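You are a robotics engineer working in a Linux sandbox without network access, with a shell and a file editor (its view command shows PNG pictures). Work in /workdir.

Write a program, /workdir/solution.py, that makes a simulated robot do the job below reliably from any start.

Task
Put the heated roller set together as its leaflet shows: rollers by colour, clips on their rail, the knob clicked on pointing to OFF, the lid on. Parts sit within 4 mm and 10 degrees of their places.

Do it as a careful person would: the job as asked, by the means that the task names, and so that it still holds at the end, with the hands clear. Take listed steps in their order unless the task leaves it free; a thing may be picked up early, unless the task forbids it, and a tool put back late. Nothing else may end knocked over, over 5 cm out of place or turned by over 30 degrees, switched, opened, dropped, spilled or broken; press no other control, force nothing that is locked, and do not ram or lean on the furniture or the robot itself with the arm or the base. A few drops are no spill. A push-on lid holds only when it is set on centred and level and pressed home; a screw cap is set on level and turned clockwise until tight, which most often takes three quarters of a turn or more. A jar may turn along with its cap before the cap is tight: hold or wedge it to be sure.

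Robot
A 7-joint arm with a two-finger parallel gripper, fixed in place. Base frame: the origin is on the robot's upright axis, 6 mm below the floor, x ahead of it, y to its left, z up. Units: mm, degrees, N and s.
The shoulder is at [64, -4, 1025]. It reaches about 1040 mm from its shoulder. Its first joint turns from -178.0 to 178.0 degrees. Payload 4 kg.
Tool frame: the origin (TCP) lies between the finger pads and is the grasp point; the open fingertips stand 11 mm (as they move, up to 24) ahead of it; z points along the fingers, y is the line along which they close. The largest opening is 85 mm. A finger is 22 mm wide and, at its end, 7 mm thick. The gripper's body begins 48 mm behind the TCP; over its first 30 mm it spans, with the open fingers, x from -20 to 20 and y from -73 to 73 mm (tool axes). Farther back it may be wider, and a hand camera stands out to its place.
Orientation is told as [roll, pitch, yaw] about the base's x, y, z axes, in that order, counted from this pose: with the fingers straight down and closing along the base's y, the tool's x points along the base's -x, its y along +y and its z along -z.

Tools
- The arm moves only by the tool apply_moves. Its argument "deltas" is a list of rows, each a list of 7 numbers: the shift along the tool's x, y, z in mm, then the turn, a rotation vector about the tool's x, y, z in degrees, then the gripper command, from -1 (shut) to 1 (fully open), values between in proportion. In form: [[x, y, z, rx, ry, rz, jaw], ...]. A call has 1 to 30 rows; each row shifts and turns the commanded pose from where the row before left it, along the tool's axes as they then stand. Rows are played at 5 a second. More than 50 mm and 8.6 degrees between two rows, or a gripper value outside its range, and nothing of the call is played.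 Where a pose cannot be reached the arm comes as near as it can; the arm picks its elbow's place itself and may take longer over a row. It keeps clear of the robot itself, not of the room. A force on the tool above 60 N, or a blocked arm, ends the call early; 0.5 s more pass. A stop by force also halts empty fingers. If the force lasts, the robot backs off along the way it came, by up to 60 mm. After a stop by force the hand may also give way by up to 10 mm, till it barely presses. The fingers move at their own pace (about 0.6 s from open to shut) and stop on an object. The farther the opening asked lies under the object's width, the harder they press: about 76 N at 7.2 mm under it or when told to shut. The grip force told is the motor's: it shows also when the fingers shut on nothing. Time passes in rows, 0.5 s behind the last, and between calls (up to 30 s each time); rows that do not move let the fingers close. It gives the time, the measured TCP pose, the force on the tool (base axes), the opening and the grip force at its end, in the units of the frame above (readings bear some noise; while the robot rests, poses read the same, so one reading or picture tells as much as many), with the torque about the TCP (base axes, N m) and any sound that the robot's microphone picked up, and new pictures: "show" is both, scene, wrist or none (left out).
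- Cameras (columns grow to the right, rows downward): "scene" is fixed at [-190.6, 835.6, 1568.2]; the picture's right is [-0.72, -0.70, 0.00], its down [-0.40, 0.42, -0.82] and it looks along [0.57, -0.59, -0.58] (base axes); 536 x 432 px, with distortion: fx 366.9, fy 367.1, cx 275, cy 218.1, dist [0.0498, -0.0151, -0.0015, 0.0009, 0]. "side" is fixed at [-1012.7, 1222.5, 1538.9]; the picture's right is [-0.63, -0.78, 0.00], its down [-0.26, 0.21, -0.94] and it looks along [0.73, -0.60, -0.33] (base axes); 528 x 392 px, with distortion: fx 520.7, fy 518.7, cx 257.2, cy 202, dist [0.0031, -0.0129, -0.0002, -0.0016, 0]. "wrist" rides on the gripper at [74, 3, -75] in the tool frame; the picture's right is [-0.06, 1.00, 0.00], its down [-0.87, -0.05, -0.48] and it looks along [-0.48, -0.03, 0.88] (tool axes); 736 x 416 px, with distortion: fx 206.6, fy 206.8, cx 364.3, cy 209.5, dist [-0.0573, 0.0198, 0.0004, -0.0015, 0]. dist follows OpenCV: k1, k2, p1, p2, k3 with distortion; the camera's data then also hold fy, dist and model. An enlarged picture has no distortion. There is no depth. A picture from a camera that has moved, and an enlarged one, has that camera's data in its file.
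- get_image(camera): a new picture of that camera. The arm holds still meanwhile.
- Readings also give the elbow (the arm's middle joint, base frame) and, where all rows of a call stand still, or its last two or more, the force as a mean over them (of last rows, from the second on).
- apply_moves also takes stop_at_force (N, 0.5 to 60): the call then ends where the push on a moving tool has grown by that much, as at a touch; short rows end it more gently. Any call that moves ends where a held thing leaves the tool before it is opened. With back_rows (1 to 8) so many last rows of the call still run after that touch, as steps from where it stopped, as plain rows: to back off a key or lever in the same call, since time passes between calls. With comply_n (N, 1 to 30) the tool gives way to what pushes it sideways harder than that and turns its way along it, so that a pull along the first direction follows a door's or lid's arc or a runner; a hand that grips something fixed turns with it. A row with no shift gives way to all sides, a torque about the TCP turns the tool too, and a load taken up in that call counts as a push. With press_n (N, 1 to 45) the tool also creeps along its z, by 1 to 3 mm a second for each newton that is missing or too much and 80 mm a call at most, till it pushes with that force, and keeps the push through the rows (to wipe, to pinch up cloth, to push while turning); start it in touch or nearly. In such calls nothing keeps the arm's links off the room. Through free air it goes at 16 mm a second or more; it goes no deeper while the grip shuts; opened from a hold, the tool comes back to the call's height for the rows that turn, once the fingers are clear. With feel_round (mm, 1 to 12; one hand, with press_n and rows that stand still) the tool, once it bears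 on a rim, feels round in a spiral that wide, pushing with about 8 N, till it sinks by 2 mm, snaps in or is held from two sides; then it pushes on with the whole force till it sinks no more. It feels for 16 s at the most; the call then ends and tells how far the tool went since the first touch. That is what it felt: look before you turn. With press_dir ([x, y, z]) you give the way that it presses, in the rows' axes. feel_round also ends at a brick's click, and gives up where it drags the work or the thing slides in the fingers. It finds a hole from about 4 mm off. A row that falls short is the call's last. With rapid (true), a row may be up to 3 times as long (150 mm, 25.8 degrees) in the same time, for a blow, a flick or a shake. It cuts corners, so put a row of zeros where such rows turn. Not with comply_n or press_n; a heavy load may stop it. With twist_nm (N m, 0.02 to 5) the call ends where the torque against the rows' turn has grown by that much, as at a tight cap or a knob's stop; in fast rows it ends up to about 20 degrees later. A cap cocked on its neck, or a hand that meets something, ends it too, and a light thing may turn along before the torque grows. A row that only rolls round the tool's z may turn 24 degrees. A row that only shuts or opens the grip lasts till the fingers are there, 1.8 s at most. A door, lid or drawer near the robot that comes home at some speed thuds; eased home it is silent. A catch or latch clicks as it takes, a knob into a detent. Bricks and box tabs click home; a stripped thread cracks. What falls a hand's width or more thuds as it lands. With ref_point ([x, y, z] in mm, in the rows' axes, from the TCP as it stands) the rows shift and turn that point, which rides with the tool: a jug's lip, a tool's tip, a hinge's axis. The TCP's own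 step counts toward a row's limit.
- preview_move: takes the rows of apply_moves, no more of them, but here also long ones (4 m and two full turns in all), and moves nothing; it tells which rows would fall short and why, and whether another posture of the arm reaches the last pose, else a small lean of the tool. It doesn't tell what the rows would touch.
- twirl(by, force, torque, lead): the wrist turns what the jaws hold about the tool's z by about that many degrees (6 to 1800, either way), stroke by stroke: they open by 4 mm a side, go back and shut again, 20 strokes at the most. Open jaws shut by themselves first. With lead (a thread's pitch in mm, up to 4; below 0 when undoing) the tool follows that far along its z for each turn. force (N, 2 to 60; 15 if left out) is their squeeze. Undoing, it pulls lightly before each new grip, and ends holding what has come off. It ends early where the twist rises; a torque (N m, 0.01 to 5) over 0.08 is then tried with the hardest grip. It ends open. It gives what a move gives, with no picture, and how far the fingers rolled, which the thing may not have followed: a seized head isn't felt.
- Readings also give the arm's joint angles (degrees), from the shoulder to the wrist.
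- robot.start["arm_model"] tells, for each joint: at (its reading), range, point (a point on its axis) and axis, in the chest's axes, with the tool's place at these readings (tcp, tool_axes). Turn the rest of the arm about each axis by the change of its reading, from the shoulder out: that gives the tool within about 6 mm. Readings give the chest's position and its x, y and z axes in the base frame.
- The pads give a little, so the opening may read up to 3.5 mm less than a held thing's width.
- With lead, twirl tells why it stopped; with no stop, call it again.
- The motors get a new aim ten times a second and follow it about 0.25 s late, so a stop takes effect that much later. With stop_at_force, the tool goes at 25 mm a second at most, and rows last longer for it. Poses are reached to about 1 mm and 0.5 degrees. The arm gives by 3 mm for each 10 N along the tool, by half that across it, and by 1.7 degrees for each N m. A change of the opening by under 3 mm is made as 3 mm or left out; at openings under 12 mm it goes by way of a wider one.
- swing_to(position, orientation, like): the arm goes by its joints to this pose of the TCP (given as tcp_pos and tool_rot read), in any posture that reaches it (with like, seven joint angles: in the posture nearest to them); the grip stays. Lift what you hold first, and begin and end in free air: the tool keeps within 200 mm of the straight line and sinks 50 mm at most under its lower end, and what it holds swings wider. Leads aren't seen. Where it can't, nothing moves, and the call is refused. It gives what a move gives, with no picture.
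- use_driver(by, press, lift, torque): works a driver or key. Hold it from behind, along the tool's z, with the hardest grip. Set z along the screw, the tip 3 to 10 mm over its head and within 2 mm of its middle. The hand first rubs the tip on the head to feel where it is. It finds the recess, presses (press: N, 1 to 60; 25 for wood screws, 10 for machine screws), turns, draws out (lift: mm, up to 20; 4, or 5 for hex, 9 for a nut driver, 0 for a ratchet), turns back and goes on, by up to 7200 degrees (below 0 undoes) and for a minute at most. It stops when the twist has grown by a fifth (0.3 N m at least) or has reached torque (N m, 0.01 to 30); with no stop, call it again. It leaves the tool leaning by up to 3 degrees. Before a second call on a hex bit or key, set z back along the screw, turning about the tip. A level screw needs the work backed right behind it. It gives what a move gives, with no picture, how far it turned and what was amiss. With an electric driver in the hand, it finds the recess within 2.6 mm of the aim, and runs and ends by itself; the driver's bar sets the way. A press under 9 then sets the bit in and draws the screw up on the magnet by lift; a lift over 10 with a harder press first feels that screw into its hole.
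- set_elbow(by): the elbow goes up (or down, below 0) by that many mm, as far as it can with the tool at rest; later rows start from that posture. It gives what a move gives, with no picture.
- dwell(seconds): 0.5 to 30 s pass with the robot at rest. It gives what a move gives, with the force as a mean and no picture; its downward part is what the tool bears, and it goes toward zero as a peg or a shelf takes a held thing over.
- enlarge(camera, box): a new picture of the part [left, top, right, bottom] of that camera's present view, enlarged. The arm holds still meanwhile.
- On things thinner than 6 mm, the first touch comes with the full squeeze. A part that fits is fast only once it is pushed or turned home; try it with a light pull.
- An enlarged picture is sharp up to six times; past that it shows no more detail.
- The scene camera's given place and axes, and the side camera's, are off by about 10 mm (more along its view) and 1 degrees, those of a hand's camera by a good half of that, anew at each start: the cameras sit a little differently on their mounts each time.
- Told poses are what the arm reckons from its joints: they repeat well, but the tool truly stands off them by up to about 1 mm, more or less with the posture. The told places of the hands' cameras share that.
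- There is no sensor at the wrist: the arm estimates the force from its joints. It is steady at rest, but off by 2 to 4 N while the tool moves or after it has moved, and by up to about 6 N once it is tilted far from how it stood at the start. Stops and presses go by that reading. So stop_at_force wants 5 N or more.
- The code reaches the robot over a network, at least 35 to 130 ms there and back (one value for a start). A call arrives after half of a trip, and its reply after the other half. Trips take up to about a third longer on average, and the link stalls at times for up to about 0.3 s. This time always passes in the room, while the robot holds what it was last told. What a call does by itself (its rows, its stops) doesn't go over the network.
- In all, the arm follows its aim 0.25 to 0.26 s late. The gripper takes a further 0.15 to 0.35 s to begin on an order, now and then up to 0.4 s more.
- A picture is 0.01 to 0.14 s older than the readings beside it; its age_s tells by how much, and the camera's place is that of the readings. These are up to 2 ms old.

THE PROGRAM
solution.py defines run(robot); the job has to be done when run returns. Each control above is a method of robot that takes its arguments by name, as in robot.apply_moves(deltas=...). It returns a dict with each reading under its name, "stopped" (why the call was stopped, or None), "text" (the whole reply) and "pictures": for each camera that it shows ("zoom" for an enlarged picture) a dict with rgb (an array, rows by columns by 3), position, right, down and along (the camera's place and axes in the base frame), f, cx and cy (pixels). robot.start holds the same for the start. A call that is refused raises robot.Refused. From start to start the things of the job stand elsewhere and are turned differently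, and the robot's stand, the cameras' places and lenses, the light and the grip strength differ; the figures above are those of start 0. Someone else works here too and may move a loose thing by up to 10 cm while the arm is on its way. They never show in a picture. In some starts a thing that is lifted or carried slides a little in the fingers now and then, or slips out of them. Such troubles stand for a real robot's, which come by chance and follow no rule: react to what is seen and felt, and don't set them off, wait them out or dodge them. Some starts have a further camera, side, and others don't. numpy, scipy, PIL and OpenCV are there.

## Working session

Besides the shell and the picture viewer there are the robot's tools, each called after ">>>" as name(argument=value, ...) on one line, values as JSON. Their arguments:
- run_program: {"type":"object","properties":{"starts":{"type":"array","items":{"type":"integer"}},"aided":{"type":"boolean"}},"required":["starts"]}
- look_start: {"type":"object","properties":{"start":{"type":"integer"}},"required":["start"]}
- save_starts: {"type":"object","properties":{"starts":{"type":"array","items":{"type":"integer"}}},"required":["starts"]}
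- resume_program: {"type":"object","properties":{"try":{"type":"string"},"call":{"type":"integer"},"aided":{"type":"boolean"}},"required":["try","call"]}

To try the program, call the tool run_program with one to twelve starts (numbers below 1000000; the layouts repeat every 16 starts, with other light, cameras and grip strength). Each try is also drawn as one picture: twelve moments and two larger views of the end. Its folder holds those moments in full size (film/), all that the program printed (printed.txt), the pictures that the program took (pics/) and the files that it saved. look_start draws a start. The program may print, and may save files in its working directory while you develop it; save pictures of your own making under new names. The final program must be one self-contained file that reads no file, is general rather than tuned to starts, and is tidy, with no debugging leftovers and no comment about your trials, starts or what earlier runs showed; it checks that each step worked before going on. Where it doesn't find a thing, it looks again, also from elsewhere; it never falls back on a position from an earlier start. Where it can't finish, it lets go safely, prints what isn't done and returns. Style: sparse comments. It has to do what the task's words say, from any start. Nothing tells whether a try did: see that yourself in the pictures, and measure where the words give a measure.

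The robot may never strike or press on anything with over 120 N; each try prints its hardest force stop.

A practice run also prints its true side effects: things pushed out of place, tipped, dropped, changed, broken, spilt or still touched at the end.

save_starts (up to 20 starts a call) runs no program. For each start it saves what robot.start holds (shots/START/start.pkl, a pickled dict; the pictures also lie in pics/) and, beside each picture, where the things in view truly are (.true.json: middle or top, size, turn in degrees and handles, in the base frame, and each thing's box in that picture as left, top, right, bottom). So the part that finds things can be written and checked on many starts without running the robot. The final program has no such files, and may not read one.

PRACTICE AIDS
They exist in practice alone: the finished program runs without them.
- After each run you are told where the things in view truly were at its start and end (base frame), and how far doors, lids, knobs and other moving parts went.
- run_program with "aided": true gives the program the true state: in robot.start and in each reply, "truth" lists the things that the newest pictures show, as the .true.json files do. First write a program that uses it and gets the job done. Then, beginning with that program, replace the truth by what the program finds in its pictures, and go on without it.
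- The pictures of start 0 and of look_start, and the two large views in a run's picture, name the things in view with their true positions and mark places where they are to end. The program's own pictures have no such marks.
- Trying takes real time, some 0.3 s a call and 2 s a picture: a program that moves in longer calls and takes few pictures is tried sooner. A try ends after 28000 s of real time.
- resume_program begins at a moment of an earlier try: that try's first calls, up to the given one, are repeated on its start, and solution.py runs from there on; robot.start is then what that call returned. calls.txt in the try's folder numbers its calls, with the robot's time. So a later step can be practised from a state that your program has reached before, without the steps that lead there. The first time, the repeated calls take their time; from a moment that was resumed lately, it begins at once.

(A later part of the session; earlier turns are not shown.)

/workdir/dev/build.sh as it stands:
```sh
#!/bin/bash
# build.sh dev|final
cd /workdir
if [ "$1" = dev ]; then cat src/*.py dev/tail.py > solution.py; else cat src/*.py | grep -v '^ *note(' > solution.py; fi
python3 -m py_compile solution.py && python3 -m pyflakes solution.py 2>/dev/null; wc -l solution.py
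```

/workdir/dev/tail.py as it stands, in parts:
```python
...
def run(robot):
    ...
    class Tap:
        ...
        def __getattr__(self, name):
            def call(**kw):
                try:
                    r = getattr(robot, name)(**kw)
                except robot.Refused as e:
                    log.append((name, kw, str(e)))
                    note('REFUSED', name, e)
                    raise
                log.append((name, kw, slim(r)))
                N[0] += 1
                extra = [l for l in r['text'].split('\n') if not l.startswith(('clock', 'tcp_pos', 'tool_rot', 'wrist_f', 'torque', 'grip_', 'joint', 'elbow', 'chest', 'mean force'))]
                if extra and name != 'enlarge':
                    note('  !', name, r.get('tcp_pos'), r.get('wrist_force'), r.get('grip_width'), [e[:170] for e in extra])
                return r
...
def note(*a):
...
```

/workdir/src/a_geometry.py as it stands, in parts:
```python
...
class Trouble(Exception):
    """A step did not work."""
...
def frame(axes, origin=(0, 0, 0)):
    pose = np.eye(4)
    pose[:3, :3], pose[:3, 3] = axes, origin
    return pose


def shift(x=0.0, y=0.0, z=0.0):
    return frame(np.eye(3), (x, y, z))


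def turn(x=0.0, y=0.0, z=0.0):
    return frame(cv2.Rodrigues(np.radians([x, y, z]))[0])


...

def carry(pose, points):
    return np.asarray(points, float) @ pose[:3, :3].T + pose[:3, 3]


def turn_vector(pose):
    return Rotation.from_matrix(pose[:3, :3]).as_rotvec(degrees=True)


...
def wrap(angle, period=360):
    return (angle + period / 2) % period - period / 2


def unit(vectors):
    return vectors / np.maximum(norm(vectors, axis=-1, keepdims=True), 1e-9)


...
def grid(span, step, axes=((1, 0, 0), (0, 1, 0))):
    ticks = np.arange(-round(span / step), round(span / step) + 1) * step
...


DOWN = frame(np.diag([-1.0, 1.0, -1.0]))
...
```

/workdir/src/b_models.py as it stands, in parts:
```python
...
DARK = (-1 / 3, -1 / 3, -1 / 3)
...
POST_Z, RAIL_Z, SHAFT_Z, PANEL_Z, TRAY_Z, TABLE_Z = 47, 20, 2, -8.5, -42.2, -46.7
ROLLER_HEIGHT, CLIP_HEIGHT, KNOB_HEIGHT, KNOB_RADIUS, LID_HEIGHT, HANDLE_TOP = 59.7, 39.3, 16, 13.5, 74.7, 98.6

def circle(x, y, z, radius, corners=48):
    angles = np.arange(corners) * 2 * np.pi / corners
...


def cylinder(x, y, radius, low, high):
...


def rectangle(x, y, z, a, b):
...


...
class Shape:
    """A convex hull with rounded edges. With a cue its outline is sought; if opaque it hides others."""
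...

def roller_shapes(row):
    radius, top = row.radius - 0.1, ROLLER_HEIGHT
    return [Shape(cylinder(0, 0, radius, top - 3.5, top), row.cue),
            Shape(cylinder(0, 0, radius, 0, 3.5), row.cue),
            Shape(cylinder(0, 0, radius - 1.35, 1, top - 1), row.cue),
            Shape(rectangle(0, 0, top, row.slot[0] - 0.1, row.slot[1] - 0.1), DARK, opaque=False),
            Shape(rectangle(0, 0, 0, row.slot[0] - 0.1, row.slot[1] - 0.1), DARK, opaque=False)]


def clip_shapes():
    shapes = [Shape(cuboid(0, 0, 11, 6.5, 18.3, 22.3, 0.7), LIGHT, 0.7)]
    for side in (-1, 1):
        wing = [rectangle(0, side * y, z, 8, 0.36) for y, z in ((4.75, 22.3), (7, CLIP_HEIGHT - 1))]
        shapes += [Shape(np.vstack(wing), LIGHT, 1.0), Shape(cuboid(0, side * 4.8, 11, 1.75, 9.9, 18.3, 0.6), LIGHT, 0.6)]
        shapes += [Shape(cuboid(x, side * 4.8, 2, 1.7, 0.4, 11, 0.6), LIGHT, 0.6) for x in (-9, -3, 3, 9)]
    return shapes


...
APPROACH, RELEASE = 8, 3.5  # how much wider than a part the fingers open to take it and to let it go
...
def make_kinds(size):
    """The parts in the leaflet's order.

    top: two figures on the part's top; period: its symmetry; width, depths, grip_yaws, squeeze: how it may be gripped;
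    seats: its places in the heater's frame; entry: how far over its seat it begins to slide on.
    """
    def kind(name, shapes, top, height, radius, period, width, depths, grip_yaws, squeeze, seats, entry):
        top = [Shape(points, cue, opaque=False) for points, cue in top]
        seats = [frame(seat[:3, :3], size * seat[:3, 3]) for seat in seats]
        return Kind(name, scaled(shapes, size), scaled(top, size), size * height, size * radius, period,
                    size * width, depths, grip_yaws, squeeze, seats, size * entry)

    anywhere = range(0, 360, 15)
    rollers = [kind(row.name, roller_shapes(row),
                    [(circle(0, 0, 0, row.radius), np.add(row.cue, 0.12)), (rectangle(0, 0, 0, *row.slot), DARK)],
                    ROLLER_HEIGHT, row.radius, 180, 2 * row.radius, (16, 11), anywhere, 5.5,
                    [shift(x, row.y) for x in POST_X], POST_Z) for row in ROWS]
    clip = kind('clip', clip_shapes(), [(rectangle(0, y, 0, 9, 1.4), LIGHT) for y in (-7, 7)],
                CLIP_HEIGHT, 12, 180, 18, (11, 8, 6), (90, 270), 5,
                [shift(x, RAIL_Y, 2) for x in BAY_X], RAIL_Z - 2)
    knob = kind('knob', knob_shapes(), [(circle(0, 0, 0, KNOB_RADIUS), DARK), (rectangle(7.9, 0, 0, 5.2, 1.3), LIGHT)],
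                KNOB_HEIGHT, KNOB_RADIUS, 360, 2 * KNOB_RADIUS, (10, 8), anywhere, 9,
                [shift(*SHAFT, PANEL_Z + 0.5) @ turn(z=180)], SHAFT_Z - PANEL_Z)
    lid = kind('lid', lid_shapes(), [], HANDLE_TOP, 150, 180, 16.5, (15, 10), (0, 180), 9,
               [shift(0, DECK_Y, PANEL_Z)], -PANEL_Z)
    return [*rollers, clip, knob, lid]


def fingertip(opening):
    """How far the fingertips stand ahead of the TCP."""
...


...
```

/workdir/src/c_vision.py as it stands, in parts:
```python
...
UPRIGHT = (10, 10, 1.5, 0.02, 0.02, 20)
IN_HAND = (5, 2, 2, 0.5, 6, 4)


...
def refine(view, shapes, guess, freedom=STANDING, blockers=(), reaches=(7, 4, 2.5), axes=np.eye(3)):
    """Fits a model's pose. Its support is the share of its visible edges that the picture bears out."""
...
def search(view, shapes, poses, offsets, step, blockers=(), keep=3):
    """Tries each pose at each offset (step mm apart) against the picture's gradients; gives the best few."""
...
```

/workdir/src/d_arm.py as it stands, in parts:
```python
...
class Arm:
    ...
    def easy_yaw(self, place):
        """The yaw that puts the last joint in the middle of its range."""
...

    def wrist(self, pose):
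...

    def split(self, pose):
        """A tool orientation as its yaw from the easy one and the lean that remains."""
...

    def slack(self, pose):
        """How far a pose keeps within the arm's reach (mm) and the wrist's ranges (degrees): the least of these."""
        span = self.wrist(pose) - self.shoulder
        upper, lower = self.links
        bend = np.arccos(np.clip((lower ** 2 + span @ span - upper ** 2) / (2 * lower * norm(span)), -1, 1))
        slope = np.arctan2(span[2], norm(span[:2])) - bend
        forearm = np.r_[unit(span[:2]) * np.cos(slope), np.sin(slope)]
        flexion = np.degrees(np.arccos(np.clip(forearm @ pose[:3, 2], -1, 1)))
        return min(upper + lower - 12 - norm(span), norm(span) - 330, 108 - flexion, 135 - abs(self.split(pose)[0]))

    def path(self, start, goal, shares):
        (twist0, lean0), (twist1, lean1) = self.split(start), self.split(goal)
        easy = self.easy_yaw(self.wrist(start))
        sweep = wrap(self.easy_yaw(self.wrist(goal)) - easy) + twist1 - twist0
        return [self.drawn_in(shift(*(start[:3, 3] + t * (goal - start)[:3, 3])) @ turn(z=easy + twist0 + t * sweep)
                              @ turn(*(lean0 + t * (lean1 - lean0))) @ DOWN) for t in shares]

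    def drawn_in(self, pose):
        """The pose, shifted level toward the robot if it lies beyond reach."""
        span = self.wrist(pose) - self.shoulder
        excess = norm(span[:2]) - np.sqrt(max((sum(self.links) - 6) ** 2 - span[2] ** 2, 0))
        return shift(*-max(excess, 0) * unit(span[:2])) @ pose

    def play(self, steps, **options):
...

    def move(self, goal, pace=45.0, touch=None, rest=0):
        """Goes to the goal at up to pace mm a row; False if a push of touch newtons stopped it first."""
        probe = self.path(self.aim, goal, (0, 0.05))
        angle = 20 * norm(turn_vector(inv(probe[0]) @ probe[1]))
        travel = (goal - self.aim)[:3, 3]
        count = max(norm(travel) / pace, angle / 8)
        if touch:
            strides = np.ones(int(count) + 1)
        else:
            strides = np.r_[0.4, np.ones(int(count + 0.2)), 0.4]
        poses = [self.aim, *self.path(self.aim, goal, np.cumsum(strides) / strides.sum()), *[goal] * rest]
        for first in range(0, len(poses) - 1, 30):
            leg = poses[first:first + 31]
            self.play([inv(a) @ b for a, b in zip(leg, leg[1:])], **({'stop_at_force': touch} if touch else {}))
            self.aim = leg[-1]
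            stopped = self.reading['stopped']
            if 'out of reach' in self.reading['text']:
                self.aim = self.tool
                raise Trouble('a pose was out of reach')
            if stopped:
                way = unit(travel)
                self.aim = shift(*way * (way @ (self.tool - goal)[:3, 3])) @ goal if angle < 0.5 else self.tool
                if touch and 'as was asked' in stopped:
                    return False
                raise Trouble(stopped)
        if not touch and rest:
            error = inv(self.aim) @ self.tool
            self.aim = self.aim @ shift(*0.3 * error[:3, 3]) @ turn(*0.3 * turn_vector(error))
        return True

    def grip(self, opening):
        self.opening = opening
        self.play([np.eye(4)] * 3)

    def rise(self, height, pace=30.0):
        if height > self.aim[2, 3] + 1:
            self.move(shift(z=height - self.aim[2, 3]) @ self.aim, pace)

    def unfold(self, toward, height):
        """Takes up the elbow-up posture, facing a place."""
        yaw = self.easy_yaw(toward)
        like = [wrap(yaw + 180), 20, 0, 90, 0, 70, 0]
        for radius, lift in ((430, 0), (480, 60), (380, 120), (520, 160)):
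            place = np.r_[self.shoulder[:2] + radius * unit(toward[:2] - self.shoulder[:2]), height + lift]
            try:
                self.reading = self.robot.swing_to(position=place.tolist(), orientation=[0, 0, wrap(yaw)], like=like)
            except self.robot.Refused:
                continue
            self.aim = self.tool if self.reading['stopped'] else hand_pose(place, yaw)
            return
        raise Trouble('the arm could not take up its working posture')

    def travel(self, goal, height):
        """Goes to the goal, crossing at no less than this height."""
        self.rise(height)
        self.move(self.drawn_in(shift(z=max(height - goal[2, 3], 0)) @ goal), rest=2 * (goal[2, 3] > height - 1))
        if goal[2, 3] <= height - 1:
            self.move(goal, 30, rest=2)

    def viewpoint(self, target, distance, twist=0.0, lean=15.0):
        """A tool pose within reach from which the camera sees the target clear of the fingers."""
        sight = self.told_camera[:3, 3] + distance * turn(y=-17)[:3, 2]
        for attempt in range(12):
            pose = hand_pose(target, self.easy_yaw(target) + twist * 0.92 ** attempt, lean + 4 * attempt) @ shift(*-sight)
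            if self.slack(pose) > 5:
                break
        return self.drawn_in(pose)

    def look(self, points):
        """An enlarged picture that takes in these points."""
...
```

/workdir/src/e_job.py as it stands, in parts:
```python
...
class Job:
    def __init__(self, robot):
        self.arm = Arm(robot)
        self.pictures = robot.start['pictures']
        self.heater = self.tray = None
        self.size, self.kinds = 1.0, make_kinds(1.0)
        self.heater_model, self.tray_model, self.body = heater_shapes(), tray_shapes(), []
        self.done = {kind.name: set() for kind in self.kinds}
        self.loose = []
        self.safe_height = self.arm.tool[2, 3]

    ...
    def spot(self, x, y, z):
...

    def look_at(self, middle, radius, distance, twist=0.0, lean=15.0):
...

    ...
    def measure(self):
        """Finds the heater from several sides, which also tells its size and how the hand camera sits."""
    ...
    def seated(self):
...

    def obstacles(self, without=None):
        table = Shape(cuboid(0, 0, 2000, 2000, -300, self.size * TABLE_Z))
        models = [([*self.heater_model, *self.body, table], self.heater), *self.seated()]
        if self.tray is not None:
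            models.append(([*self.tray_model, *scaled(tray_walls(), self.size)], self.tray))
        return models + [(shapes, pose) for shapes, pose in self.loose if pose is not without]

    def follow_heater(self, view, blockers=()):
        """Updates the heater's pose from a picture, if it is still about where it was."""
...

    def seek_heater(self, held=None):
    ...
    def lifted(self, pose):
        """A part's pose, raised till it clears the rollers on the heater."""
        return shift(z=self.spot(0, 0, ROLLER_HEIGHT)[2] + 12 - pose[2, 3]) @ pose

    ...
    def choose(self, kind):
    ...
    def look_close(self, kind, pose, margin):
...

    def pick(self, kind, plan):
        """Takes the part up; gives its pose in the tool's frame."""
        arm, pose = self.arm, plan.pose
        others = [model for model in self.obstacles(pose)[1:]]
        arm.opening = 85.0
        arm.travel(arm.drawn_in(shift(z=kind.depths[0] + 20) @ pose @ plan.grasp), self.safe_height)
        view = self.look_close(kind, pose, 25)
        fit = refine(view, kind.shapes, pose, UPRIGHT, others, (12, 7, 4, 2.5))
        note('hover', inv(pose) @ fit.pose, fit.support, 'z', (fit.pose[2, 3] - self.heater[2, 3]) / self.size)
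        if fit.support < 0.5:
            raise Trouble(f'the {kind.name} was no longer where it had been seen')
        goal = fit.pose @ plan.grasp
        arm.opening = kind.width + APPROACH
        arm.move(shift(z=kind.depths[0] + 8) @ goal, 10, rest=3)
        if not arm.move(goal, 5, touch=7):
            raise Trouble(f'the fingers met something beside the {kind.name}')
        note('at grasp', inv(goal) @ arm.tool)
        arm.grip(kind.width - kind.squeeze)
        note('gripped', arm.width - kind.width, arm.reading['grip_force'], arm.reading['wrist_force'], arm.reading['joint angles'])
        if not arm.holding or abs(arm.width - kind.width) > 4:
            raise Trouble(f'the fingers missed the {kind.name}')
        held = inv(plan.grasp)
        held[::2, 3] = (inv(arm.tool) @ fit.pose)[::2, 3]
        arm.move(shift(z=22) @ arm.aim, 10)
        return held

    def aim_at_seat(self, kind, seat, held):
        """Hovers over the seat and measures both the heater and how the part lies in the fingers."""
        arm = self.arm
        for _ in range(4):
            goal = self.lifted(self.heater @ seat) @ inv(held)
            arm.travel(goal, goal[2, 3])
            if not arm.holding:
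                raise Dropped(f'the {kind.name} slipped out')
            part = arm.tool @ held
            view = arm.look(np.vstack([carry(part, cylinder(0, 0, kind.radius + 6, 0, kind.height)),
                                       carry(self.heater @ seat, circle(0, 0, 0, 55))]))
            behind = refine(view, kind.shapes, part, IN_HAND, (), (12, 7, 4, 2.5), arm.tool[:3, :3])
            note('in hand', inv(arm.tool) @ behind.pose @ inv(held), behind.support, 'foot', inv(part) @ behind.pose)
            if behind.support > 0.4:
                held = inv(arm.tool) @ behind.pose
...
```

```bash
cd /workdir && python3 - <<'E'
s=open('src/b_models.py').read()
a=s.index('def roller_shapes'); b=s.index('def clip_shapes')
s=s[:a]+'''def roller_shapes(row):
    radius, top = row.radius - 0.1, ROLLER_HEIGHT
    slots = [Shape(rectangle(0, 0, z, row.slot[0] - 0.05, row.slot[1] - 0.05), DARK, opaque=False) for z in (0, top)]
    return [Shape(cylinder(0, 0, radius, top - 4, top), row.cue), Shape(cylinder(0, 0, radius, 0, 4), row.cue),
            Shape(cylinder(0, 0, radius - 1.2, 3, top - 3), row.cue), *slots]


'''+s[b:]
s=s.replace("59.7, 39.3","59.8, 39.3").replace("180, 16.5, (15, 10)","180, 17.7, (15, 10)")
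open('src/b_models.py','w').write(s)

s=open('src/d_arm.py').read()
s=s.replace("norm(span) - 330","norm(span) - 262")
a=s.index('    def path(self'); b=s.index('    def drawn_in')
s=s[:a]+'''    def path(self, start, goal, pace, eased):
        """Poses up to pace mm apart. The wrist turns the way round that its last joint allows."""
        (twist0, lean0), (twist1, lean1) = self.split(start), self.split(goal)
        easy = self.easy_yaw(self.wrist(start))
        sweep = wrap(self.easy_yaw(self.wrist(goal)) - easy) + twist1 - twist0
        count = max(norm((goal - start)[:3, 3]) / pace, np.hypot(sweep, norm(lean1 - lean0)) / 7.5)
        strides = np.r_[0.4, np.ones(int(count + 0.2)), 0.4] if eased else np.ones(int(count) + 1)
        return [self.drawn_in(shift(*(start + t * (goal - start))[:3, 3]) @ turn(z=easy + twist0 + t * sweep)
                              @ turn(*(lean0 + t * (lean1 - lean0))) @ DOWN) for t in np.cumsum(strides) / strides.sum()]

'''+s[b:]
a=s.index('    def move(self'); b=s.index('    def grip(self')
s=s[:a]+'''    def move(self, *goals, pace=45.0, touch=None, rest=0):
        """Goes to each goal in turn; False if a push of touch newtons stopped it first."""
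        poses = [self.aim]
        for goal in goals:
            poses += [*self.path(poses[-1], goal, pace, not touch), self.drawn_in(goal)]
        poses = poses[:-1] + poses[-1:] * rest
        for first in range(0, len(poses) - 1, 30):
            leg = poses[first:first + 31]
            self.play([inv(a) @ b for a, b in zip(leg, leg[1:])], **({'stop_at_force': touch} if touch else {}))
            self.aim, stopped = leg[-1], self.reading['stopped']
            if touch and stopped and 'as was asked' in stopped:
                way = unit((leg[-1] - leg[0])[:3, 3])
                self.aim = shift(*way * (way @ (self.tool - self.aim)[:3, 3])) @ self.aim
                return False
            if stopped or 'out of reach' in self.reading['text']:
                self.aim = self.tool
                raise Trouble(stopped or 'a pose was out of reach')
        if rest and not touch:
            error = inv(self.aim) @ self.tool
            share = 1.0 if norm(error[:3, 3]) > 2.5 or norm(turn_vector(error)) > 1.5 else 0.3
            note('RESYNC', error) if share == 1 else None
            self.aim = self.aim @ shift(*share * error[:3, 3]) @ turn(*share * turn_vector(error))
        return True

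    def ease(self):
        """Takes the push off what the tool bears on."""
        if self.tool[2, 3] > self.aim[2, 3] + 2.5:
            self.move(shift(z=self.tool[2, 3] - self.aim[2, 3] - 0.5) @ self.aim, pace=6)

'''+s[b:]
a=s.index('    def rise(self'); b=s.index('    def unfold')
s=s[:a]+'''    def rise(self, height, pace=30.0):
        if height > self.aim[2, 3] + 1:
            self.move(raised(self.aim, height), pace=pace)

'''+s[b:]
a=s.index('    def travel(self'); b=s.index('    def viewpoint')
s=s[:a]+'''    def travel(self, goal, height):
        """Goes to the goal, crossing at no less than this height."""
        self.move(*(raised(pose, height) for pose in (self.aim, goal) if pose[2, 3] < height - 1), goal, rest=2)

'''+s[b:]
open('src/d_arm.py','w').write(s)
s=open('src/a_geometry.py').read()
s=s.replace('''def carry(pose, points):''','''def raised(pose, height):
    return shift(z=height - pose[2, 3]) @ pose


def carry(pose, points):''')
open('src/a_geometry.py','w').write(s)

s=open('src/e_job.py').read()
s=s.replace("return shift(z=self.spot(0, 0, ROLLER_HEIGHT)[2] + 12 - pose[2, 3]) @ pose","return raised(pose, self.spot(0, 0, ROLLER_HEIGHT)[2] + 12)")
s=s[:s.index('    def pick(self')]+'''    def pick(self, kind, plan):
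        """Takes the part up; gives its pose in the tool's frame."""
        arm, pose = self.arm, plan.pose
        over = shift(z=kind.depths[0] + 14)
        arm.opening = kind.width + APPROACH
        arm.travel(over @ pose @ plan.grasp, max(self.safe_height, pose[2, 3] + kind.height + 45))
        fit = refine(self.look_close(kind, pose, 20), kind.shapes, pose, UPRIGHT, self.obstacles(pose), (12, 7, 4, 2.5))
        note('hover', inv(pose) @ fit.pose, fit.support, 'z', (fit.pose[2, 3] - self.heater[2, 3]) / self.size)
        if fit.support < 0.5:
            raise Trouble(f'the {kind.name} was no longer where it had been seen')
        goal = fit.pose @ plan.grasp
        if norm((goal - arm.aim)[:2, 3]) > 1.5:
            arm.move(over @ goal)
        if not arm.move(goal, pace=5, touch=7):
            raise Trouble(f'the fingers met something beside the {kind.name}')
        arm.grip(kind.width - kind.squeeze)
        note('gripped', inv(goal) @ arm.tool, arm.width - kind.width, arm.reading['grip_force'], arm.reading['joint angles'])
        if not arm.holding or abs(arm.width - kind.width) > 4:
            arm.grip(kind.width + APPROACH)
            raise Trouble(f'the fingers missed the {kind.name}')
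        self.taken_at = arm.aim
        held = inv(plan.grasp)
        held[::2, 3] = (inv(arm.tool) @ fit.pose)[::2, 3]
        arm.move(shift(z=22) @ arm.aim, pace=10)
        return held

    def feel_in_hand(self, view, kind, held):
        """How the part lies in the fingers now; it may have slid or tipped between the pads."""
        tool = self.arm.tool
        fit = refine(view, kind.shapes, tool @ held, IN_HAND, (), (10, 6, 4, 2.5), tool[:3, :3])
        pads = shift(z=fingertip(kind.width) - 5)
        poses = [tool @ pads @ turn(y=angle) @ inv(pads) @ held for angle in range(-18, 19, 3)]
        for guess in search(view, kind.shapes, poses, grid(12, 0.6, tool[:3, :3].T[::2]), 0.6, keep=2):
            slid = refine(view, kind.shapes, guess.pose, SLID, (), (7, 4, 2.5), tool[:3, :3])
            if slid.support > fit.support + 0.08:
                note('SLID', fit.support, slid.support)
                fit = slid
        note('in hand', inv(pads) @ inv(tool) @ fit.pose @ inv(held) @ pads, fit.support, 'foot', inv(tool @ held) @ fit.pose)
        return inv(tool) @ fit.pose if fit.support > 0.3 else held

    def aim_at_seat(self, kind, seat, held):
        """Hovers over the seat and measures both the heater and how the part lies in the fingers."""
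        arm = self.arm
        for _ in range(4):
            goal = self.lifted(self.heater @ seat) @ inv(held)
            arm.travel(goal, goal[2, 3])
            if not arm.holding:
                raise Trouble(f'the {kind.name} slipped out')
            view = arm.look(np.vstack([carry(arm.tool @ held, cylinder(0, 0, kind.radius + 6, 0, kind.height)),
                                       carry(self.heater @ seat, circle(0, 0, 0, 55))]))
            held = self.feel_in_hand(view, kind, held)
            if self.follow_heater(view, [(kind.shapes, arm.tool @ held)]):
                return held
            self.seek_heater((kind.shapes, held))
        raise Trouble('the heater was not seen clearly')

    def slide_on(self, kind, goal, force):
        """Lowers the held part onto its seat; False if it does not get there."""
        arm = self.arm
        arm.move(shift(z=kind.entry + 8) @ goal, pace=20)
        free = arm.move(shift(z=-1.5) @ goal, pace=4.5, touch=force)
        gap = arm.tool[2, 3] - goal[2, 3]
        note('inserted', free, 'gap', gap, inv(goal) @ arm.tool, arm.reading['wrist_force'])
        if kind.name != 'knob':
            return gap < 3
        for force in (20, 35, 50):
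            if 'snap' in arm.reading['text'] or gap > kind.entry - 2:
                break
            arm.move(shift(z=-0.55 * force) @ goal, pace=2, touch=force)
            note('pressed', arm.tool[2, 3] - goal[2, 3], arm.reading['wrist_force'])
        return 'snap' in arm.reading['text']

    def place(self, kind, plan, held):
        arm, seat = self.arm, kind.seats[plan.seat] @ turn(z=plan.spin)
        for aside, force in ((0, 10), (0, 14), (1.2, 14), (-1.2, 14)):
            held = self.aim_at_seat(kind, seat, held)
            if self.slide_on(kind, self.heater @ shift(y=aside) @ seat @ inv(held), force):
                return self.let_go(kind)
        raise Trouble(f'the {kind.name} would not go onto its seat')

    def let_go(self, kind):
        self.arm.ease()
        self.arm.grip(self.arm.width + RELEASE)
        self.arm.move(shift(z=kind.depths[0] + 25) @ self.arm.aim, pace=14, rest=2)

    def is_seated(self, kind, seat):
        for twist in (None, 0, 70):
            if twist is None:
                view = self.look_close(kind, self.heater @ seat, 20)
            else:
                view = self.look_at((self.heater @ seat)[:3, 3], kind.radius + 70, kind.radius + 230, twist)
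                if not self.follow_heater(view, [(kind.shapes, self.heater @ seat)]):
                    self.seek_heater()
                    continue
            others = [(self.heater_model, self.heater), *self.seated()]
            fit = refine(view, kind.shapes, self.heater @ seat, SEATED, others, (10, 6, 4, 2.5))
            error = inv(self.heater @ seat) @ fit.pose
            note('CHECK', kind.name, error, fit.support)
            if fit.support > 0.45 and norm(error[:3, 3]) < 3.5 and norm(turn_vector(error)) < 8:
                return True
        return False

    def back_off(self, kind):
        """After a failed step: puts back what is held and takes the hand up."""
        arm = self.arm
        if arm.holding:
            arm.travel(shift(z=25) @ self.taken_at, self.safe_height + kind.height)
            arm.move(shift(z=-3) @ self.taken_at, pace=4, touch=8)
            self.let_go(kind)
        arm.rise(self.safe_height)

    def fit_all(self, kind):
        failures = 0
        while len(self.done[kind.name]) < len(kind.seats):
            try:
                plan = self.choose(kind)
                self.place(kind, plan, self.pick(kind, plan))
                if not self.is_seated(kind, kind.seats[plan.seat]):
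                    raise Trouble(f'the {kind.name} is not seen on its seat')
                self.done[kind.name].add(plan.seat)
                failures = 0
            except Trouble as trouble:
                note('TROUBLE', trouble, self.arm.tool, self.arm.width)
                self.back_off(kind)
                failures += 1
                if failures == 3:
                    raise

    def assemble(self):
        self.measure()
        for kind in self.kinds:
            self.fit_all(kind)


def run(robot):
    job = Job(robot)
    try:
        job.assemble()
    except Trouble as trouble:
        print(trouble)
    job.arm.rise(job.safe_height + 80)
'''
s=s.replace("        self.heater = self.tray = None\n","        self.heater = self.tray = self.taken_at = None\n")
s=s.replace("-300, self.size * TABLE_Z))","-300, self.size * TABLE_Z - 1))")
open('src/e_job.py','w').write(s)
s=open('src/c_vision.py').read()
s=s.replace("IN_HAND = (5, 2, 2, 0.5, 6, 4)\n","SEATED = (5, 5, 0.5, 0.5, 0.5, 10)\nIN_HAND = (3, 2, 0.1, 0.2, 1, 4)\nSLID = (5, 2, 3, 0.2, 6, 4)\n")
open('src/c_vision.py','w').write(s)
E
sed -i "s/'elbow', 'chest', 'mean force'))/'elbow', 'chest', 'mean force', 'joints'))/" dev/tail.py; dev/build.sh dev
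```

```text
1157 solution.py
```

>>> run_program(starts=[1,2,3,4,5,6], aided=true)

```text
start 1: the program ran to its end; ended at 550 s after 290 calls; force stops 0; side effects: none; picture: runs/008_start1/film.png
truly, at the start (base frame, mm): roller heater middle [306.0, 455.0, 721.0], turned -48.0 degrees; large hair roller middle [575.0, 325.0, 709.0], turned -116.0 degrees; large hair roller middle [536.0, 161.0, 709.0], turned -94.0 degrees; large hair roller middle [534.0, 224.0, 709.0], turned 96.0 degrees; large hair roller middle [546.0, 387.0, 709.0], turned 94.0 degrees; medium hair roller middle [438.0, 287.0, 709.0], turned -45.0 degrees; medium hair roller middle [611.0, 221.0, 709.0], turned -37.0 degrees; medium hair roller middle [527.0, 297.0, 709.0], turned 92.0 degrees; medium hair roller middle [479.0, 211.0, 709.0], turned 79.0 degrees; small hair roller middle [588.0, 286.0, 709.0], turned 39.0 degrees; small hair roller middle [453.0, 249.0, 709.0], turned 18.0 degrees; small hair roller middle [502.0, 327.0, 709.0], turned 157.0 degrees; small hair roller middle [572.0, 182.0, 709.0], turned 11.0 degrees; roller clip middle [357.0, 255.0, 702.0], turned 119.0 degrees; roller clip middle [368.0, 214.0, 700.0], turned 114.0 degrees; roller clip middle [412.0, 185.0, 700.0], turned 109.0 degrees
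truly, at the end (base frame, mm): roller heater middle [306.0, 455.0, 721.0], turned -48.0 degrees; large hair roller middle [378.0, 484.0, 748.0], turned 132.0 degrees; large hair roller middle [411.0, 447.0, 748.0], turned -48.0 degrees; large hair roller middle [342.0, 522.0, 748.0], turned -48.0 degrees; large hair roller middle [309.0, 560.0, 748.0], turned -48.0 degrees; medium hair roller middle [377.0, 415.0, 748.0], turned -48.0 degrees; medium hair roller middle [342.0, 452.0, 748.0], turned -46.0 degrees; medium hair roller middle [308.0, 490.0, 748.0], turned 132.0 degrees; medium hair roller middle [273.0, 528.0, 748.0], turned 132.0 degrees; small hair roller middle [311.0, 425.0, 748.0], turned -48.0 degrees; small hair roller middle [243.0, 501.0, 748.0], turned -48.0 degrees; small hair roller middle [277.0, 463.0, 748.0], turned 132.0 degrees; small hair roller middle [347.0, 387.0, 748.0], turned -50.0 degrees; roller clip middle [281.0, 412.0, 740.0], turned 131.0 degrees; roller clip middle [238.0, 458.0, 740.0], turned 132.0 degrees; roller clip middle [219.0, 480.0, 740.0], turned 132.0 degrees
no clip could be found

start 2: the program ran to its end; ended at 537 s after 298 calls; force stops 0; side effects: none; picture: runs/008_start2/film.png
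truly, at the start (base frame, mm): roller heater middle [279.0, 438.0, 698.0], turned -56.0 degrees; large hair roller middle [502.0, 332.0, 687.0], turned -78.0 degrees; large hair roller middle [455.0, 186.0, 687.0], turned -122.0 degrees; large hair roller middle [500.0, 238.0, 687.0], turned -58.0 degrees; large hair roller middle [467.0, 386.0, 687.0], turned 96.0 degrees; medium hair roller middle [369.0, 307.0, 687.0], turned 168.0 degrees; medium hair roller middle [563.0, 244.0, 687.0], turned -105.0 degrees; medium hair roller middle [474.0, 279.0, 687.0], turned -101.0 degrees; medium hair roller middle [445.0, 236.0, 687.0], turned -5.0 degrees; small hair roller middle [524.0, 274.0, 687.0], turned -142.0 degrees; small hair roller middle [411.0, 249.0, 687.0], turned 108.0 degrees; small hair roller middle [449.0, 349.0, 687.0], turned 9.0 degrees; small hair roller middle [543.0, 201.0, 687.0], turned -172.0 degrees; roller clip middle [307.0, 246.0, 677.0], turned 122.0 degrees; roller clip middle [334.0, 224.0, 679.0], turned 124.0 degrees; roller clip middle [351.0, 169.0, 677.0], turned 128.0 degrees
truly, at the end (base frame, mm): roller heater middle [279.0, 439.0, 698.0], turned -56.0 degrees; large hair roller middle [351.0, 457.0, 724.0], turned -56.0 degrees; large hair roller middle [379.0, 416.0, 724.0], turned 124.0 degrees; large hair roller middle [296.0, 539.0, 724.0], turned -55.0 degrees; large hair roller middle [323.0, 499.0, 724.0], turned 125.0 degrees; medium hair roller middle [313.0, 431.0, 724.0], turned 122.0 degrees; medium hair roller middle [285.0, 473.0, 724.0], turned 122.0 degrees; medium hair roller middle [257.0, 513.0, 724.0], turned 124.0 degrees; medium hair roller middle [340.0, 391.0, 724.0], turned 125.0 degrees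; small hair roller middle [253.0, 451.0, 724.0], turned 124.0 degrees; small hair roller middle [308.0, 368.0, 724.0], turned 124.0 degrees; small hair roller middle [225.0, 491.0, 724.0], turned -56.0 degrees; small hair roller middle [281.0, 410.0, 724.0], turned 124.0 degrees; roller clip middle [248.0, 400.0, 716.0], turned 124.0 degrees; roller clip middle [266.0, 375.0, 716.0], turned 124.0 degrees; roller clip middle [197.0, 476.0, 716.0], turned 123.0 degrees
no clip could be found

start 3: the program ran to its end; ended at 632 s after 353 calls; force stops 0; side effects: none; picture: runs/008_start3/film.png
truly, at the start (base frame, mm): roller heater middle [323.0, 463.0, 723.0], turned -42.0 degrees; large hair roller middle [579.0, 401.0, 712.0], turned -116.0 degrees; large hair roller middle [584.0, 241.0, 712.0], turned -137.0 degrees; large hair roller middle [576.0, 326.0, 712.0], turned 36.0 degrees; large hair roller middle [522.0, 425.0, 712.0], turned 80.0 degrees; medium hair roller middle [443.0, 360.0, 712.0], turned 173.0 degrees; medium hair roller middle [647.0, 293.0, 712.0], turned 160.0 degrees; medium hair roller middle [532.0, 335.0, 712.0], turned -40.0 degrees; medium hair roller middle [543.0, 278.0, 712.0], turned -125.0 degrees; small hair roller middle [621.0, 363.0, 712.0], turned 116.0 degrees; small hair roller middle [470.0, 309.0, 712.0], turned -8.0 degrees; small hair roller middle [508.0, 371.0, 712.0], turned 130.0 degrees; small hair roller middle [623.0, 263.0, 712.0], turned 137.0 degrees; roller clip middle [367.0, 273.0, 703.0], turned 150.0 degrees; roller clip middle [416.0, 228.0, 703.0], turned 125.0 degrees; roller clip middle [452.0, 194.0, 703.0], turned 134.0 degrees
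truly, at the end (base frame, mm): roller heater middle [323.0, 463.0, 723.0], turned -42.0 degrees; large hair roller middle [429.0, 465.0, 750.0], turned 138.0 degrees; large hair roller middle [354.0, 534.0, 750.0], turned 138.0 degrees; large hair roller middle [315.0, 569.0, 750.0], turned -43.0 degrees; large hair roller middle [391.0, 499.0, 750.0], turned -42.0 degrees; medium hair roller middle [321.0, 498.0, 750.0], turned 135.0 degrees; medium hair roller middle [397.0, 429.0, 750.0], turned 136.0 degrees; medium hair roller middle [359.0, 464.0, 750.0], turned -42.0 degrees; medium hair roller middle [283.0, 533.0, 750.0], turned 137.0 degrees; small hair roller middle [370.0, 399.0, 750.0], turned 138.0 degrees; small hair roller middle [294.0, 469.0, 750.0], turned 138.0 degrees; small hair roller middle [257.0, 503.0, 750.0], turned 138.0 degrees; small hair roller middle [332.0, 434.0, 750.0], turned 138.0 degrees; roller clip middle [326.0, 396.0, 743.0], turned 138.0 degrees; roller clip middle [256.0, 458.0, 743.0], turned 137.0 degrees; roller clip middle [278.0, 439.0, 743.0], turned 137.0 degrees
no clip could be found

start 4: the program ran to its end; ended at 566 s after 304 calls; force stops 0; side effects: none; picture: runs/008_start4/film.png
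truly, at the start (base frame, mm): roller heater middle [399.0, 584.0, 769.0], turned -36.0 degrees; large hair roller middle [637.0, 487.0, 757.0], turned 96.0 degrees; large hair roller middle [646.0, 277.0, 757.0], turned 12.0 degrees; large hair roller middle [642.0, 369.0, 757.0], turned 9.0 degrees; large hair roller middle [582.0, 528.0, 757.0], turned -129.0 degrees; medium hair roller middle [518.0, 391.0, 757.0], turned 14.0 degrees; medium hair roller middle [716.0, 391.0, 757.0], turned 155.0 degrees; medium hair roller middle [592.0, 431.0, 757.0], turned -116.0 degrees; medium hair roller middle [622.0, 327.0, 757.0], turned 45.0 degrees; small hair roller middle [677.0, 415.0, 757.0], turned -111.0 degrees; small hair roller middle [572.0, 382.0, 757.0], turned 35.0 degrees; small hair roller middle [542.0, 471.0, 757.0], turned 27.0 degrees; small hair roller middle [684.0, 363.0, 757.0], turned 45.0 degrees; roller clip middle [448.0, 300.0, 747.0], turned 140.0 degrees; roller clip middle [489.0, 270.0, 747.0], turned -52.0 degrees; roller clip middle [524.0, 250.0, 747.0], turned 136.0 degrees
truly, at the end (base frame, mm): roller heater middle [399.0, 584.0, 769.0], turned -36.0 degrees; large hair roller middle [378.0, 696.0, 798.0], turned 144.0 degrees; large hair roller middle [466.0, 631.0, 798.0], turned -36.0 degrees; large hair roller middle [511.0, 598.0, 798.0], turned -35.0 degrees; large hair roller middle [422.0, 664.0, 798.0], turned -36.0 degrees; medium hair roller middle [392.0, 622.0, 798.0], turned -36.0 degrees; medium hair roller middle [482.0, 557.0, 798.0], turned 146.0 degrees; medium hair roller middle [436.0, 590.0, 798.0], turned -36.0 degrees; medium hair roller middle [347.0, 655.0, 798.0], turned 144.0 degrees; small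 hair roller middle [456.0, 522.0, 798.0], turned -37.0 degrees; small hair roller middle [322.0, 619.0, 798.0], turned -34.0 degrees; small hair roller middle [366.0, 587.0, 798.0], turned -35.0 degrees; small hair roller middle [411.0, 555.0, 798.0], turned 143.0 degrees; roller clip middle [354.0, 553.0, 790.0], turned 144.0 degrees; roller clip middle [436.0, 493.0, 790.0], turned -37.0 degrees; roller clip middle [407.0, 514.0, 790.0], turned 143.0 degrees

start 5: the program ran to its end; ended at 599 s after 331 calls; force stops 0; side effects: none; picture: runs/008_start5/film.png
truly, at the start (base frame, mm): roller heater middle [364.0, 442.0, 733.0], turned -24.0 degrees; large hair roller middle [582.0, 379.0, 721.0], turned 85.0 degrees; large hair roller middle [627.0, 227.0, 721.0], turned -24.0 degrees; large hair roller middle [616.0, 282.0, 721.0], turned 20.0 degrees; large hair roller middle [536.0, 402.0, 721.0], turned 26.0 degrees; medium hair roller middle [469.0, 283.0, 721.0], turned 110.0 degrees; medium hair roller middle [666.0, 318.0, 721.0], turned 46.0 degrees; medium hair roller middle [573.0, 329.0, 721.0], turned -138.0 degrees; medium hair roller middle [576.0, 255.0, 721.0], turned -72.0 degrees; small hair roller middle [640.0, 368.0, 721.0], turned 108.0 degrees; small hair roller middle [527.0, 278.0, 721.0], turned 135.0 degrees; small hair roller middle [500.0, 334.0, 721.0], turned 38.0 degrees; small hair roller middle [673.0, 267.0, 721.0], turned -16.0 degrees; roller clip middle [430.0, 192.0, 712.0], turned 139.0 degrees; roller clip middle [467.0, 181.0, 712.0], turned 161.0 degrees; roller clip middle [503.0, 154.0, 712.0], turned 153.0 degrees
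truly, at the end (base frame, mm): roller heater middle [366.0, 442.0, 733.0], turned -24.0 degrees; large hair roller middle [466.0, 477.0, 760.0], turned -24.0 degrees; large hair roller middle [326.0, 539.0, 760.0], turned 156.0 degrees; large hair roller middle [373.0, 518.0, 760.0], turned -24.0 degrees; large hair roller middle [419.0, 497.0, 760.0], turned -24.0 degrees; medium hair roller middle [447.0, 433.0, 760.0], turned 157.0 degrees; medium hair roller middle [400.0, 454.0, 760.0], turned 159.0 degrees; medium hair roller middle [306.0, 496.0, 760.0], turned 156.0 degrees; medium hair roller middle [353.0, 475.0, 760.0], turned -25.0 degrees; small hair roller middle [430.0, 395.0, 760.0], turned 156.0 degrees; small hair roller middle [336.0, 438.0, 760.0], turned 155.0 degrees; small hair roller middle [289.0, 459.0, 760.0], turned -25.0 degrees; small hair roller middle [383.0, 417.0, 760.0], turned -21.0 degrees; roller clip middle [388.0, 379.0, 752.0], turned 155.0 degrees; roller clip middle [418.0, 366.0, 752.0], turned 156.0 degrees; roller clip middle [361.0, 391.0, 752.0], turned 155.0 degrees

start 6: the program ran to its end; ended at 604 s after 328 calls; force stops 0; side effects: none; picture: runs/008_start6/film.png
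truly, at the start (base frame, mm): roller heater middle [278.0, 555.0, 783.0], turned -37.0 degrees; large hair roller middle [590.0, 468.0, 771.0], turned 60.0 degrees; large hair roller middle [594.0, 290.0, 771.0], turned -20.0 degrees; large hair roller middle [581.0, 396.0, 771.0], turned 72.0 degrees; large hair roller middle [534.0, 508.0, 771.0], turned 8.0 degrees; medium hair roller middle [451.0, 399.0, 771.0], turned -28.0 degrees; medium hair roller middle [665.0, 377.0, 771.0], turned 70.0 degrees; medium hair roller middle [526.0, 451.0, 771.0], turned -52.0 degrees; medium hair roller middle [541.0, 338.0, 771.0], turned 163.0 degrees; small hair roller middle [623.0, 415.0, 771.0], turned -109.0 degrees; small hair roller middle [470.0, 362.0, 771.0], turned 25.0 degrees; small hair roller middle [486.0, 458.0, 771.0], turned -60.0 degrees; small hair roller middle [623.0, 336.0, 771.0], turned 27.0 degrees; roller clip middle [376.0, 357.0, 760.0], turned 140.0 degrees; roller clip middle [409.0, 304.0, 762.0], turned 139.0 degrees; roller clip middle [436.0, 262.0, 760.0], turned 151.0 degrees
truly, at the end (base frame, mm): roller heater middle [278.0, 555.0, 783.0], turned -37.0 degrees; large hair roller middle [393.0, 569.0, 813.0], turned 143.0 degrees; large hair roller middle [302.0, 636.0, 813.0], turned -38.0 degrees; large hair roller middle [258.0, 670.0, 813.0], turned 144.0 degrees; large hair roller middle [347.0, 602.0, 813.0], turned -37.0 degrees; medium hair roller middle [227.0, 627.0, 813.0], turned -37.0 degrees; medium hair roller middle [362.0, 527.0, 813.0], turned 142.0 degrees; medium hair roller middle [272.0, 594.0, 813.0], turned -37.0 degrees; medium hair roller middle [316.0, 561.0, 813.0], turned -35.0 degrees; small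 hair roller middle [335.0, 492.0, 813.0], turned -38.0 degrees; small hair roller middle [201.0, 592.0, 813.0], turned -37.0 degrees; small hair roller middle [245.0, 559.0, 813.0], turned -37.0 degrees; small hair roller middle [291.0, 525.0, 813.0], turned -37.0 degrees; roller clip middle [243.0, 536.0, 802.0], turned 145.0 degrees; roller clip middle [206.0, 543.0, 804.0], turned 143.0 degrees; roller clip middle [233.0, 522.0, 804.0], turned 143.0 degrees
no clip could be found
```

```bash
cd /workdir; for n in 1 2 3 4 5 6; do echo "== $n"; grep -h "TROUBLE\|SLID\|RESYNC\|  !\|real\|seek heater" runs/008_start$n/notes.txt | cut -c1-170 | head -9; done; echo; grep -h "clip" runs/008_start1/notes.txt | cut -c1-150 | head -24
```

```text
== 1
[82] SLID 0.71 0.86
[110] SLID 0.53 0.69
[124] SLID 0.65 0.81
[138] SLID 0.65 0.83
[152] SLID 0.65 0.82
[166] SLID 0.56 0.76
[180] SLID 0.65 0.84
[182]   ! apply_moves [346.7, 387.5, 789.2] [-6.0, 1.3, -0.5] 20.30 ["stopped in row 12: the force on the tool changed by as much as was asked; the commanded pose now lie
[265] SLID 0.50 0.60
== 2
[25] SLID 0.68 0.90
[39] SLID 0.64 0.81
[81] SLID 0.75 0.91
[95] SLID 0.66 0.81
[109] SLID 0.66 0.81
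[123] SLID 0.72 0.84
[137] SLID 0.72 0.82
[165] SLID 0.75 0.84
[179] SLID 0.74 0.84
== 3
[25] SLID 0.74 0.89
[39] SLID 0.61 0.83
[53] SLID 0.51 0.65
[82] SLID 0.63 0.84
[96] SLID 0.42 0.68
[110] SLID 0.64 0.83
[124] SLID 0.65 0.78
[166] SLID 0.62 0.75
[180] SLID 0.72 0.84
== 4
[39] SLID 0.64 0.77
[48] TROUBLE the purple roller was no longer where it had been seen <642.2 280.4 822.6 | 163.8 -48.2 31.8> 43.60
[72] SLID 0.63 0.80
[86] SLID 0.59 0.73
[100] SLID 0.58 0.81
[114] SLID 0.59 0.68
[254] SLID 0.48 0.60
[285]   ! apply_moves [398.7, 466.1, 791.2] [-5.6, -6.8, 21.2] 26.80 ['heard: snap']
[304] real 668 cpu 64
== 5
[82] SLID 0.73 0.89
[96] SLID 0.53 0.73
[112]   ! apply_moves [396.4, 451.2, 830.5] [-0.2, 0.9, -0.5] 26.80 ["stopped in row 6: the force on the tool changed by as much as was asked; the commanded pose now lies
[130] SLID 0.29 0.47
[132]   ! apply_moves [447.5, 433.4, 814.8] [-1.4, 0.6, 0.5] 26.40 ["stopped in row 10: the force on the tool changed by as much as was asked; the commanded pose now lies
[149] SLID 0.43 0.58
[151]   ! apply_moves [289.4, 459.4, 818.4] [-2.1, -0.5, 0.1] 20.40 ["stopped in row 9: the force on the tool changed by as much as was asked; the commanded pose now lies
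[153] SLID 0.62 0.70
[155]   ! apply_moves [288.8, 459.2, 818.4] [-4.0, -1.8, 0.0] 20.40 ["stopped in row 10: the force on the tool changed by as much as was asked; the commanded pose now lie
== 6
[67] SLID 0.75 0.84
[81] SLID 0.65 0.77
[109] SLID 0.54 0.64
[179] SLID 0.77 0.88
[209]   ! apply_moves [205.9, 544.8, 858.8] [-1.8, -0.8, -1.9] 17.90 ["stopped in row 6: the force on the tool changed by as much as was asked; the commanded pose now lie
[213]   ! apply_moves [206.6, 544.8, 858.6] [-3.8, 2.7, 0.1] 17.90 ["stopped in row 7: the force on the tool changed by as much as was asked; the commanded pose now lies 
[215] SLID 0.53 0.64
[221] TROUBLE the clip would not go onto its seat <202.1 538.6 840.6 | -158.3 -79.5 -7.6> 17.90
[250] SLID 0.56 0.65

[187] found clip 0.84 0.82 0.82 0.78 0.77 0.70
[199] CHECK clip <0.5 0.6 -0.0 | -0.0 0.0 -0.7> 0.59
[201] found clip 0.84 0.80 0.79 0.78 0.71
[213] CHECK clip <0.0 0.1 -0.0 | -0.5 0.1 -0.3> 0.68
[215] found clip 0.83 0.81 0.80 0.71
[227] CHECK clip <0.3 0.5 -0.0 | -0.2 -0.0 -1.3> 0.64
[229] found clip 0.85 0.83 0.75
[241] CHECK clip <1.3 0.0 -0.1 | -0.4 0.0 0.4> 0.57
[243] found clip 0.85 0.81
[256] CHECK clip <1.0 -0.4 -0.0 | -0.2 0.1 -0.9> 0.67
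[258] found clip 0.79
[270] CHECK clip <0.3 -0.6 0.0 | 0.1 -0.0 3.6> 0.12
[272] CHECK clip <-0.6 1.0 -0.0 | -0.0 0.0 0.1> 0.26
[274] CHECK clip <-0.5 -0.3 0.0 | -0.0 0.0 0.9> 0.37
[274] TROUBLE the clip is not seen on its seat <354.4 327.6 867.6 | -78.0 -146.7 -10.5> 19.90
[276] found clip
[278] found clip
[280] found clip
[282] found clip
[282] TROUBLE no clip could be found <471.2 208.6 1041.5 | -157.0 -71.9 -20.6> 19.90
[284] found clip
[286] found clip
[288] found clip
[290] found clip
```

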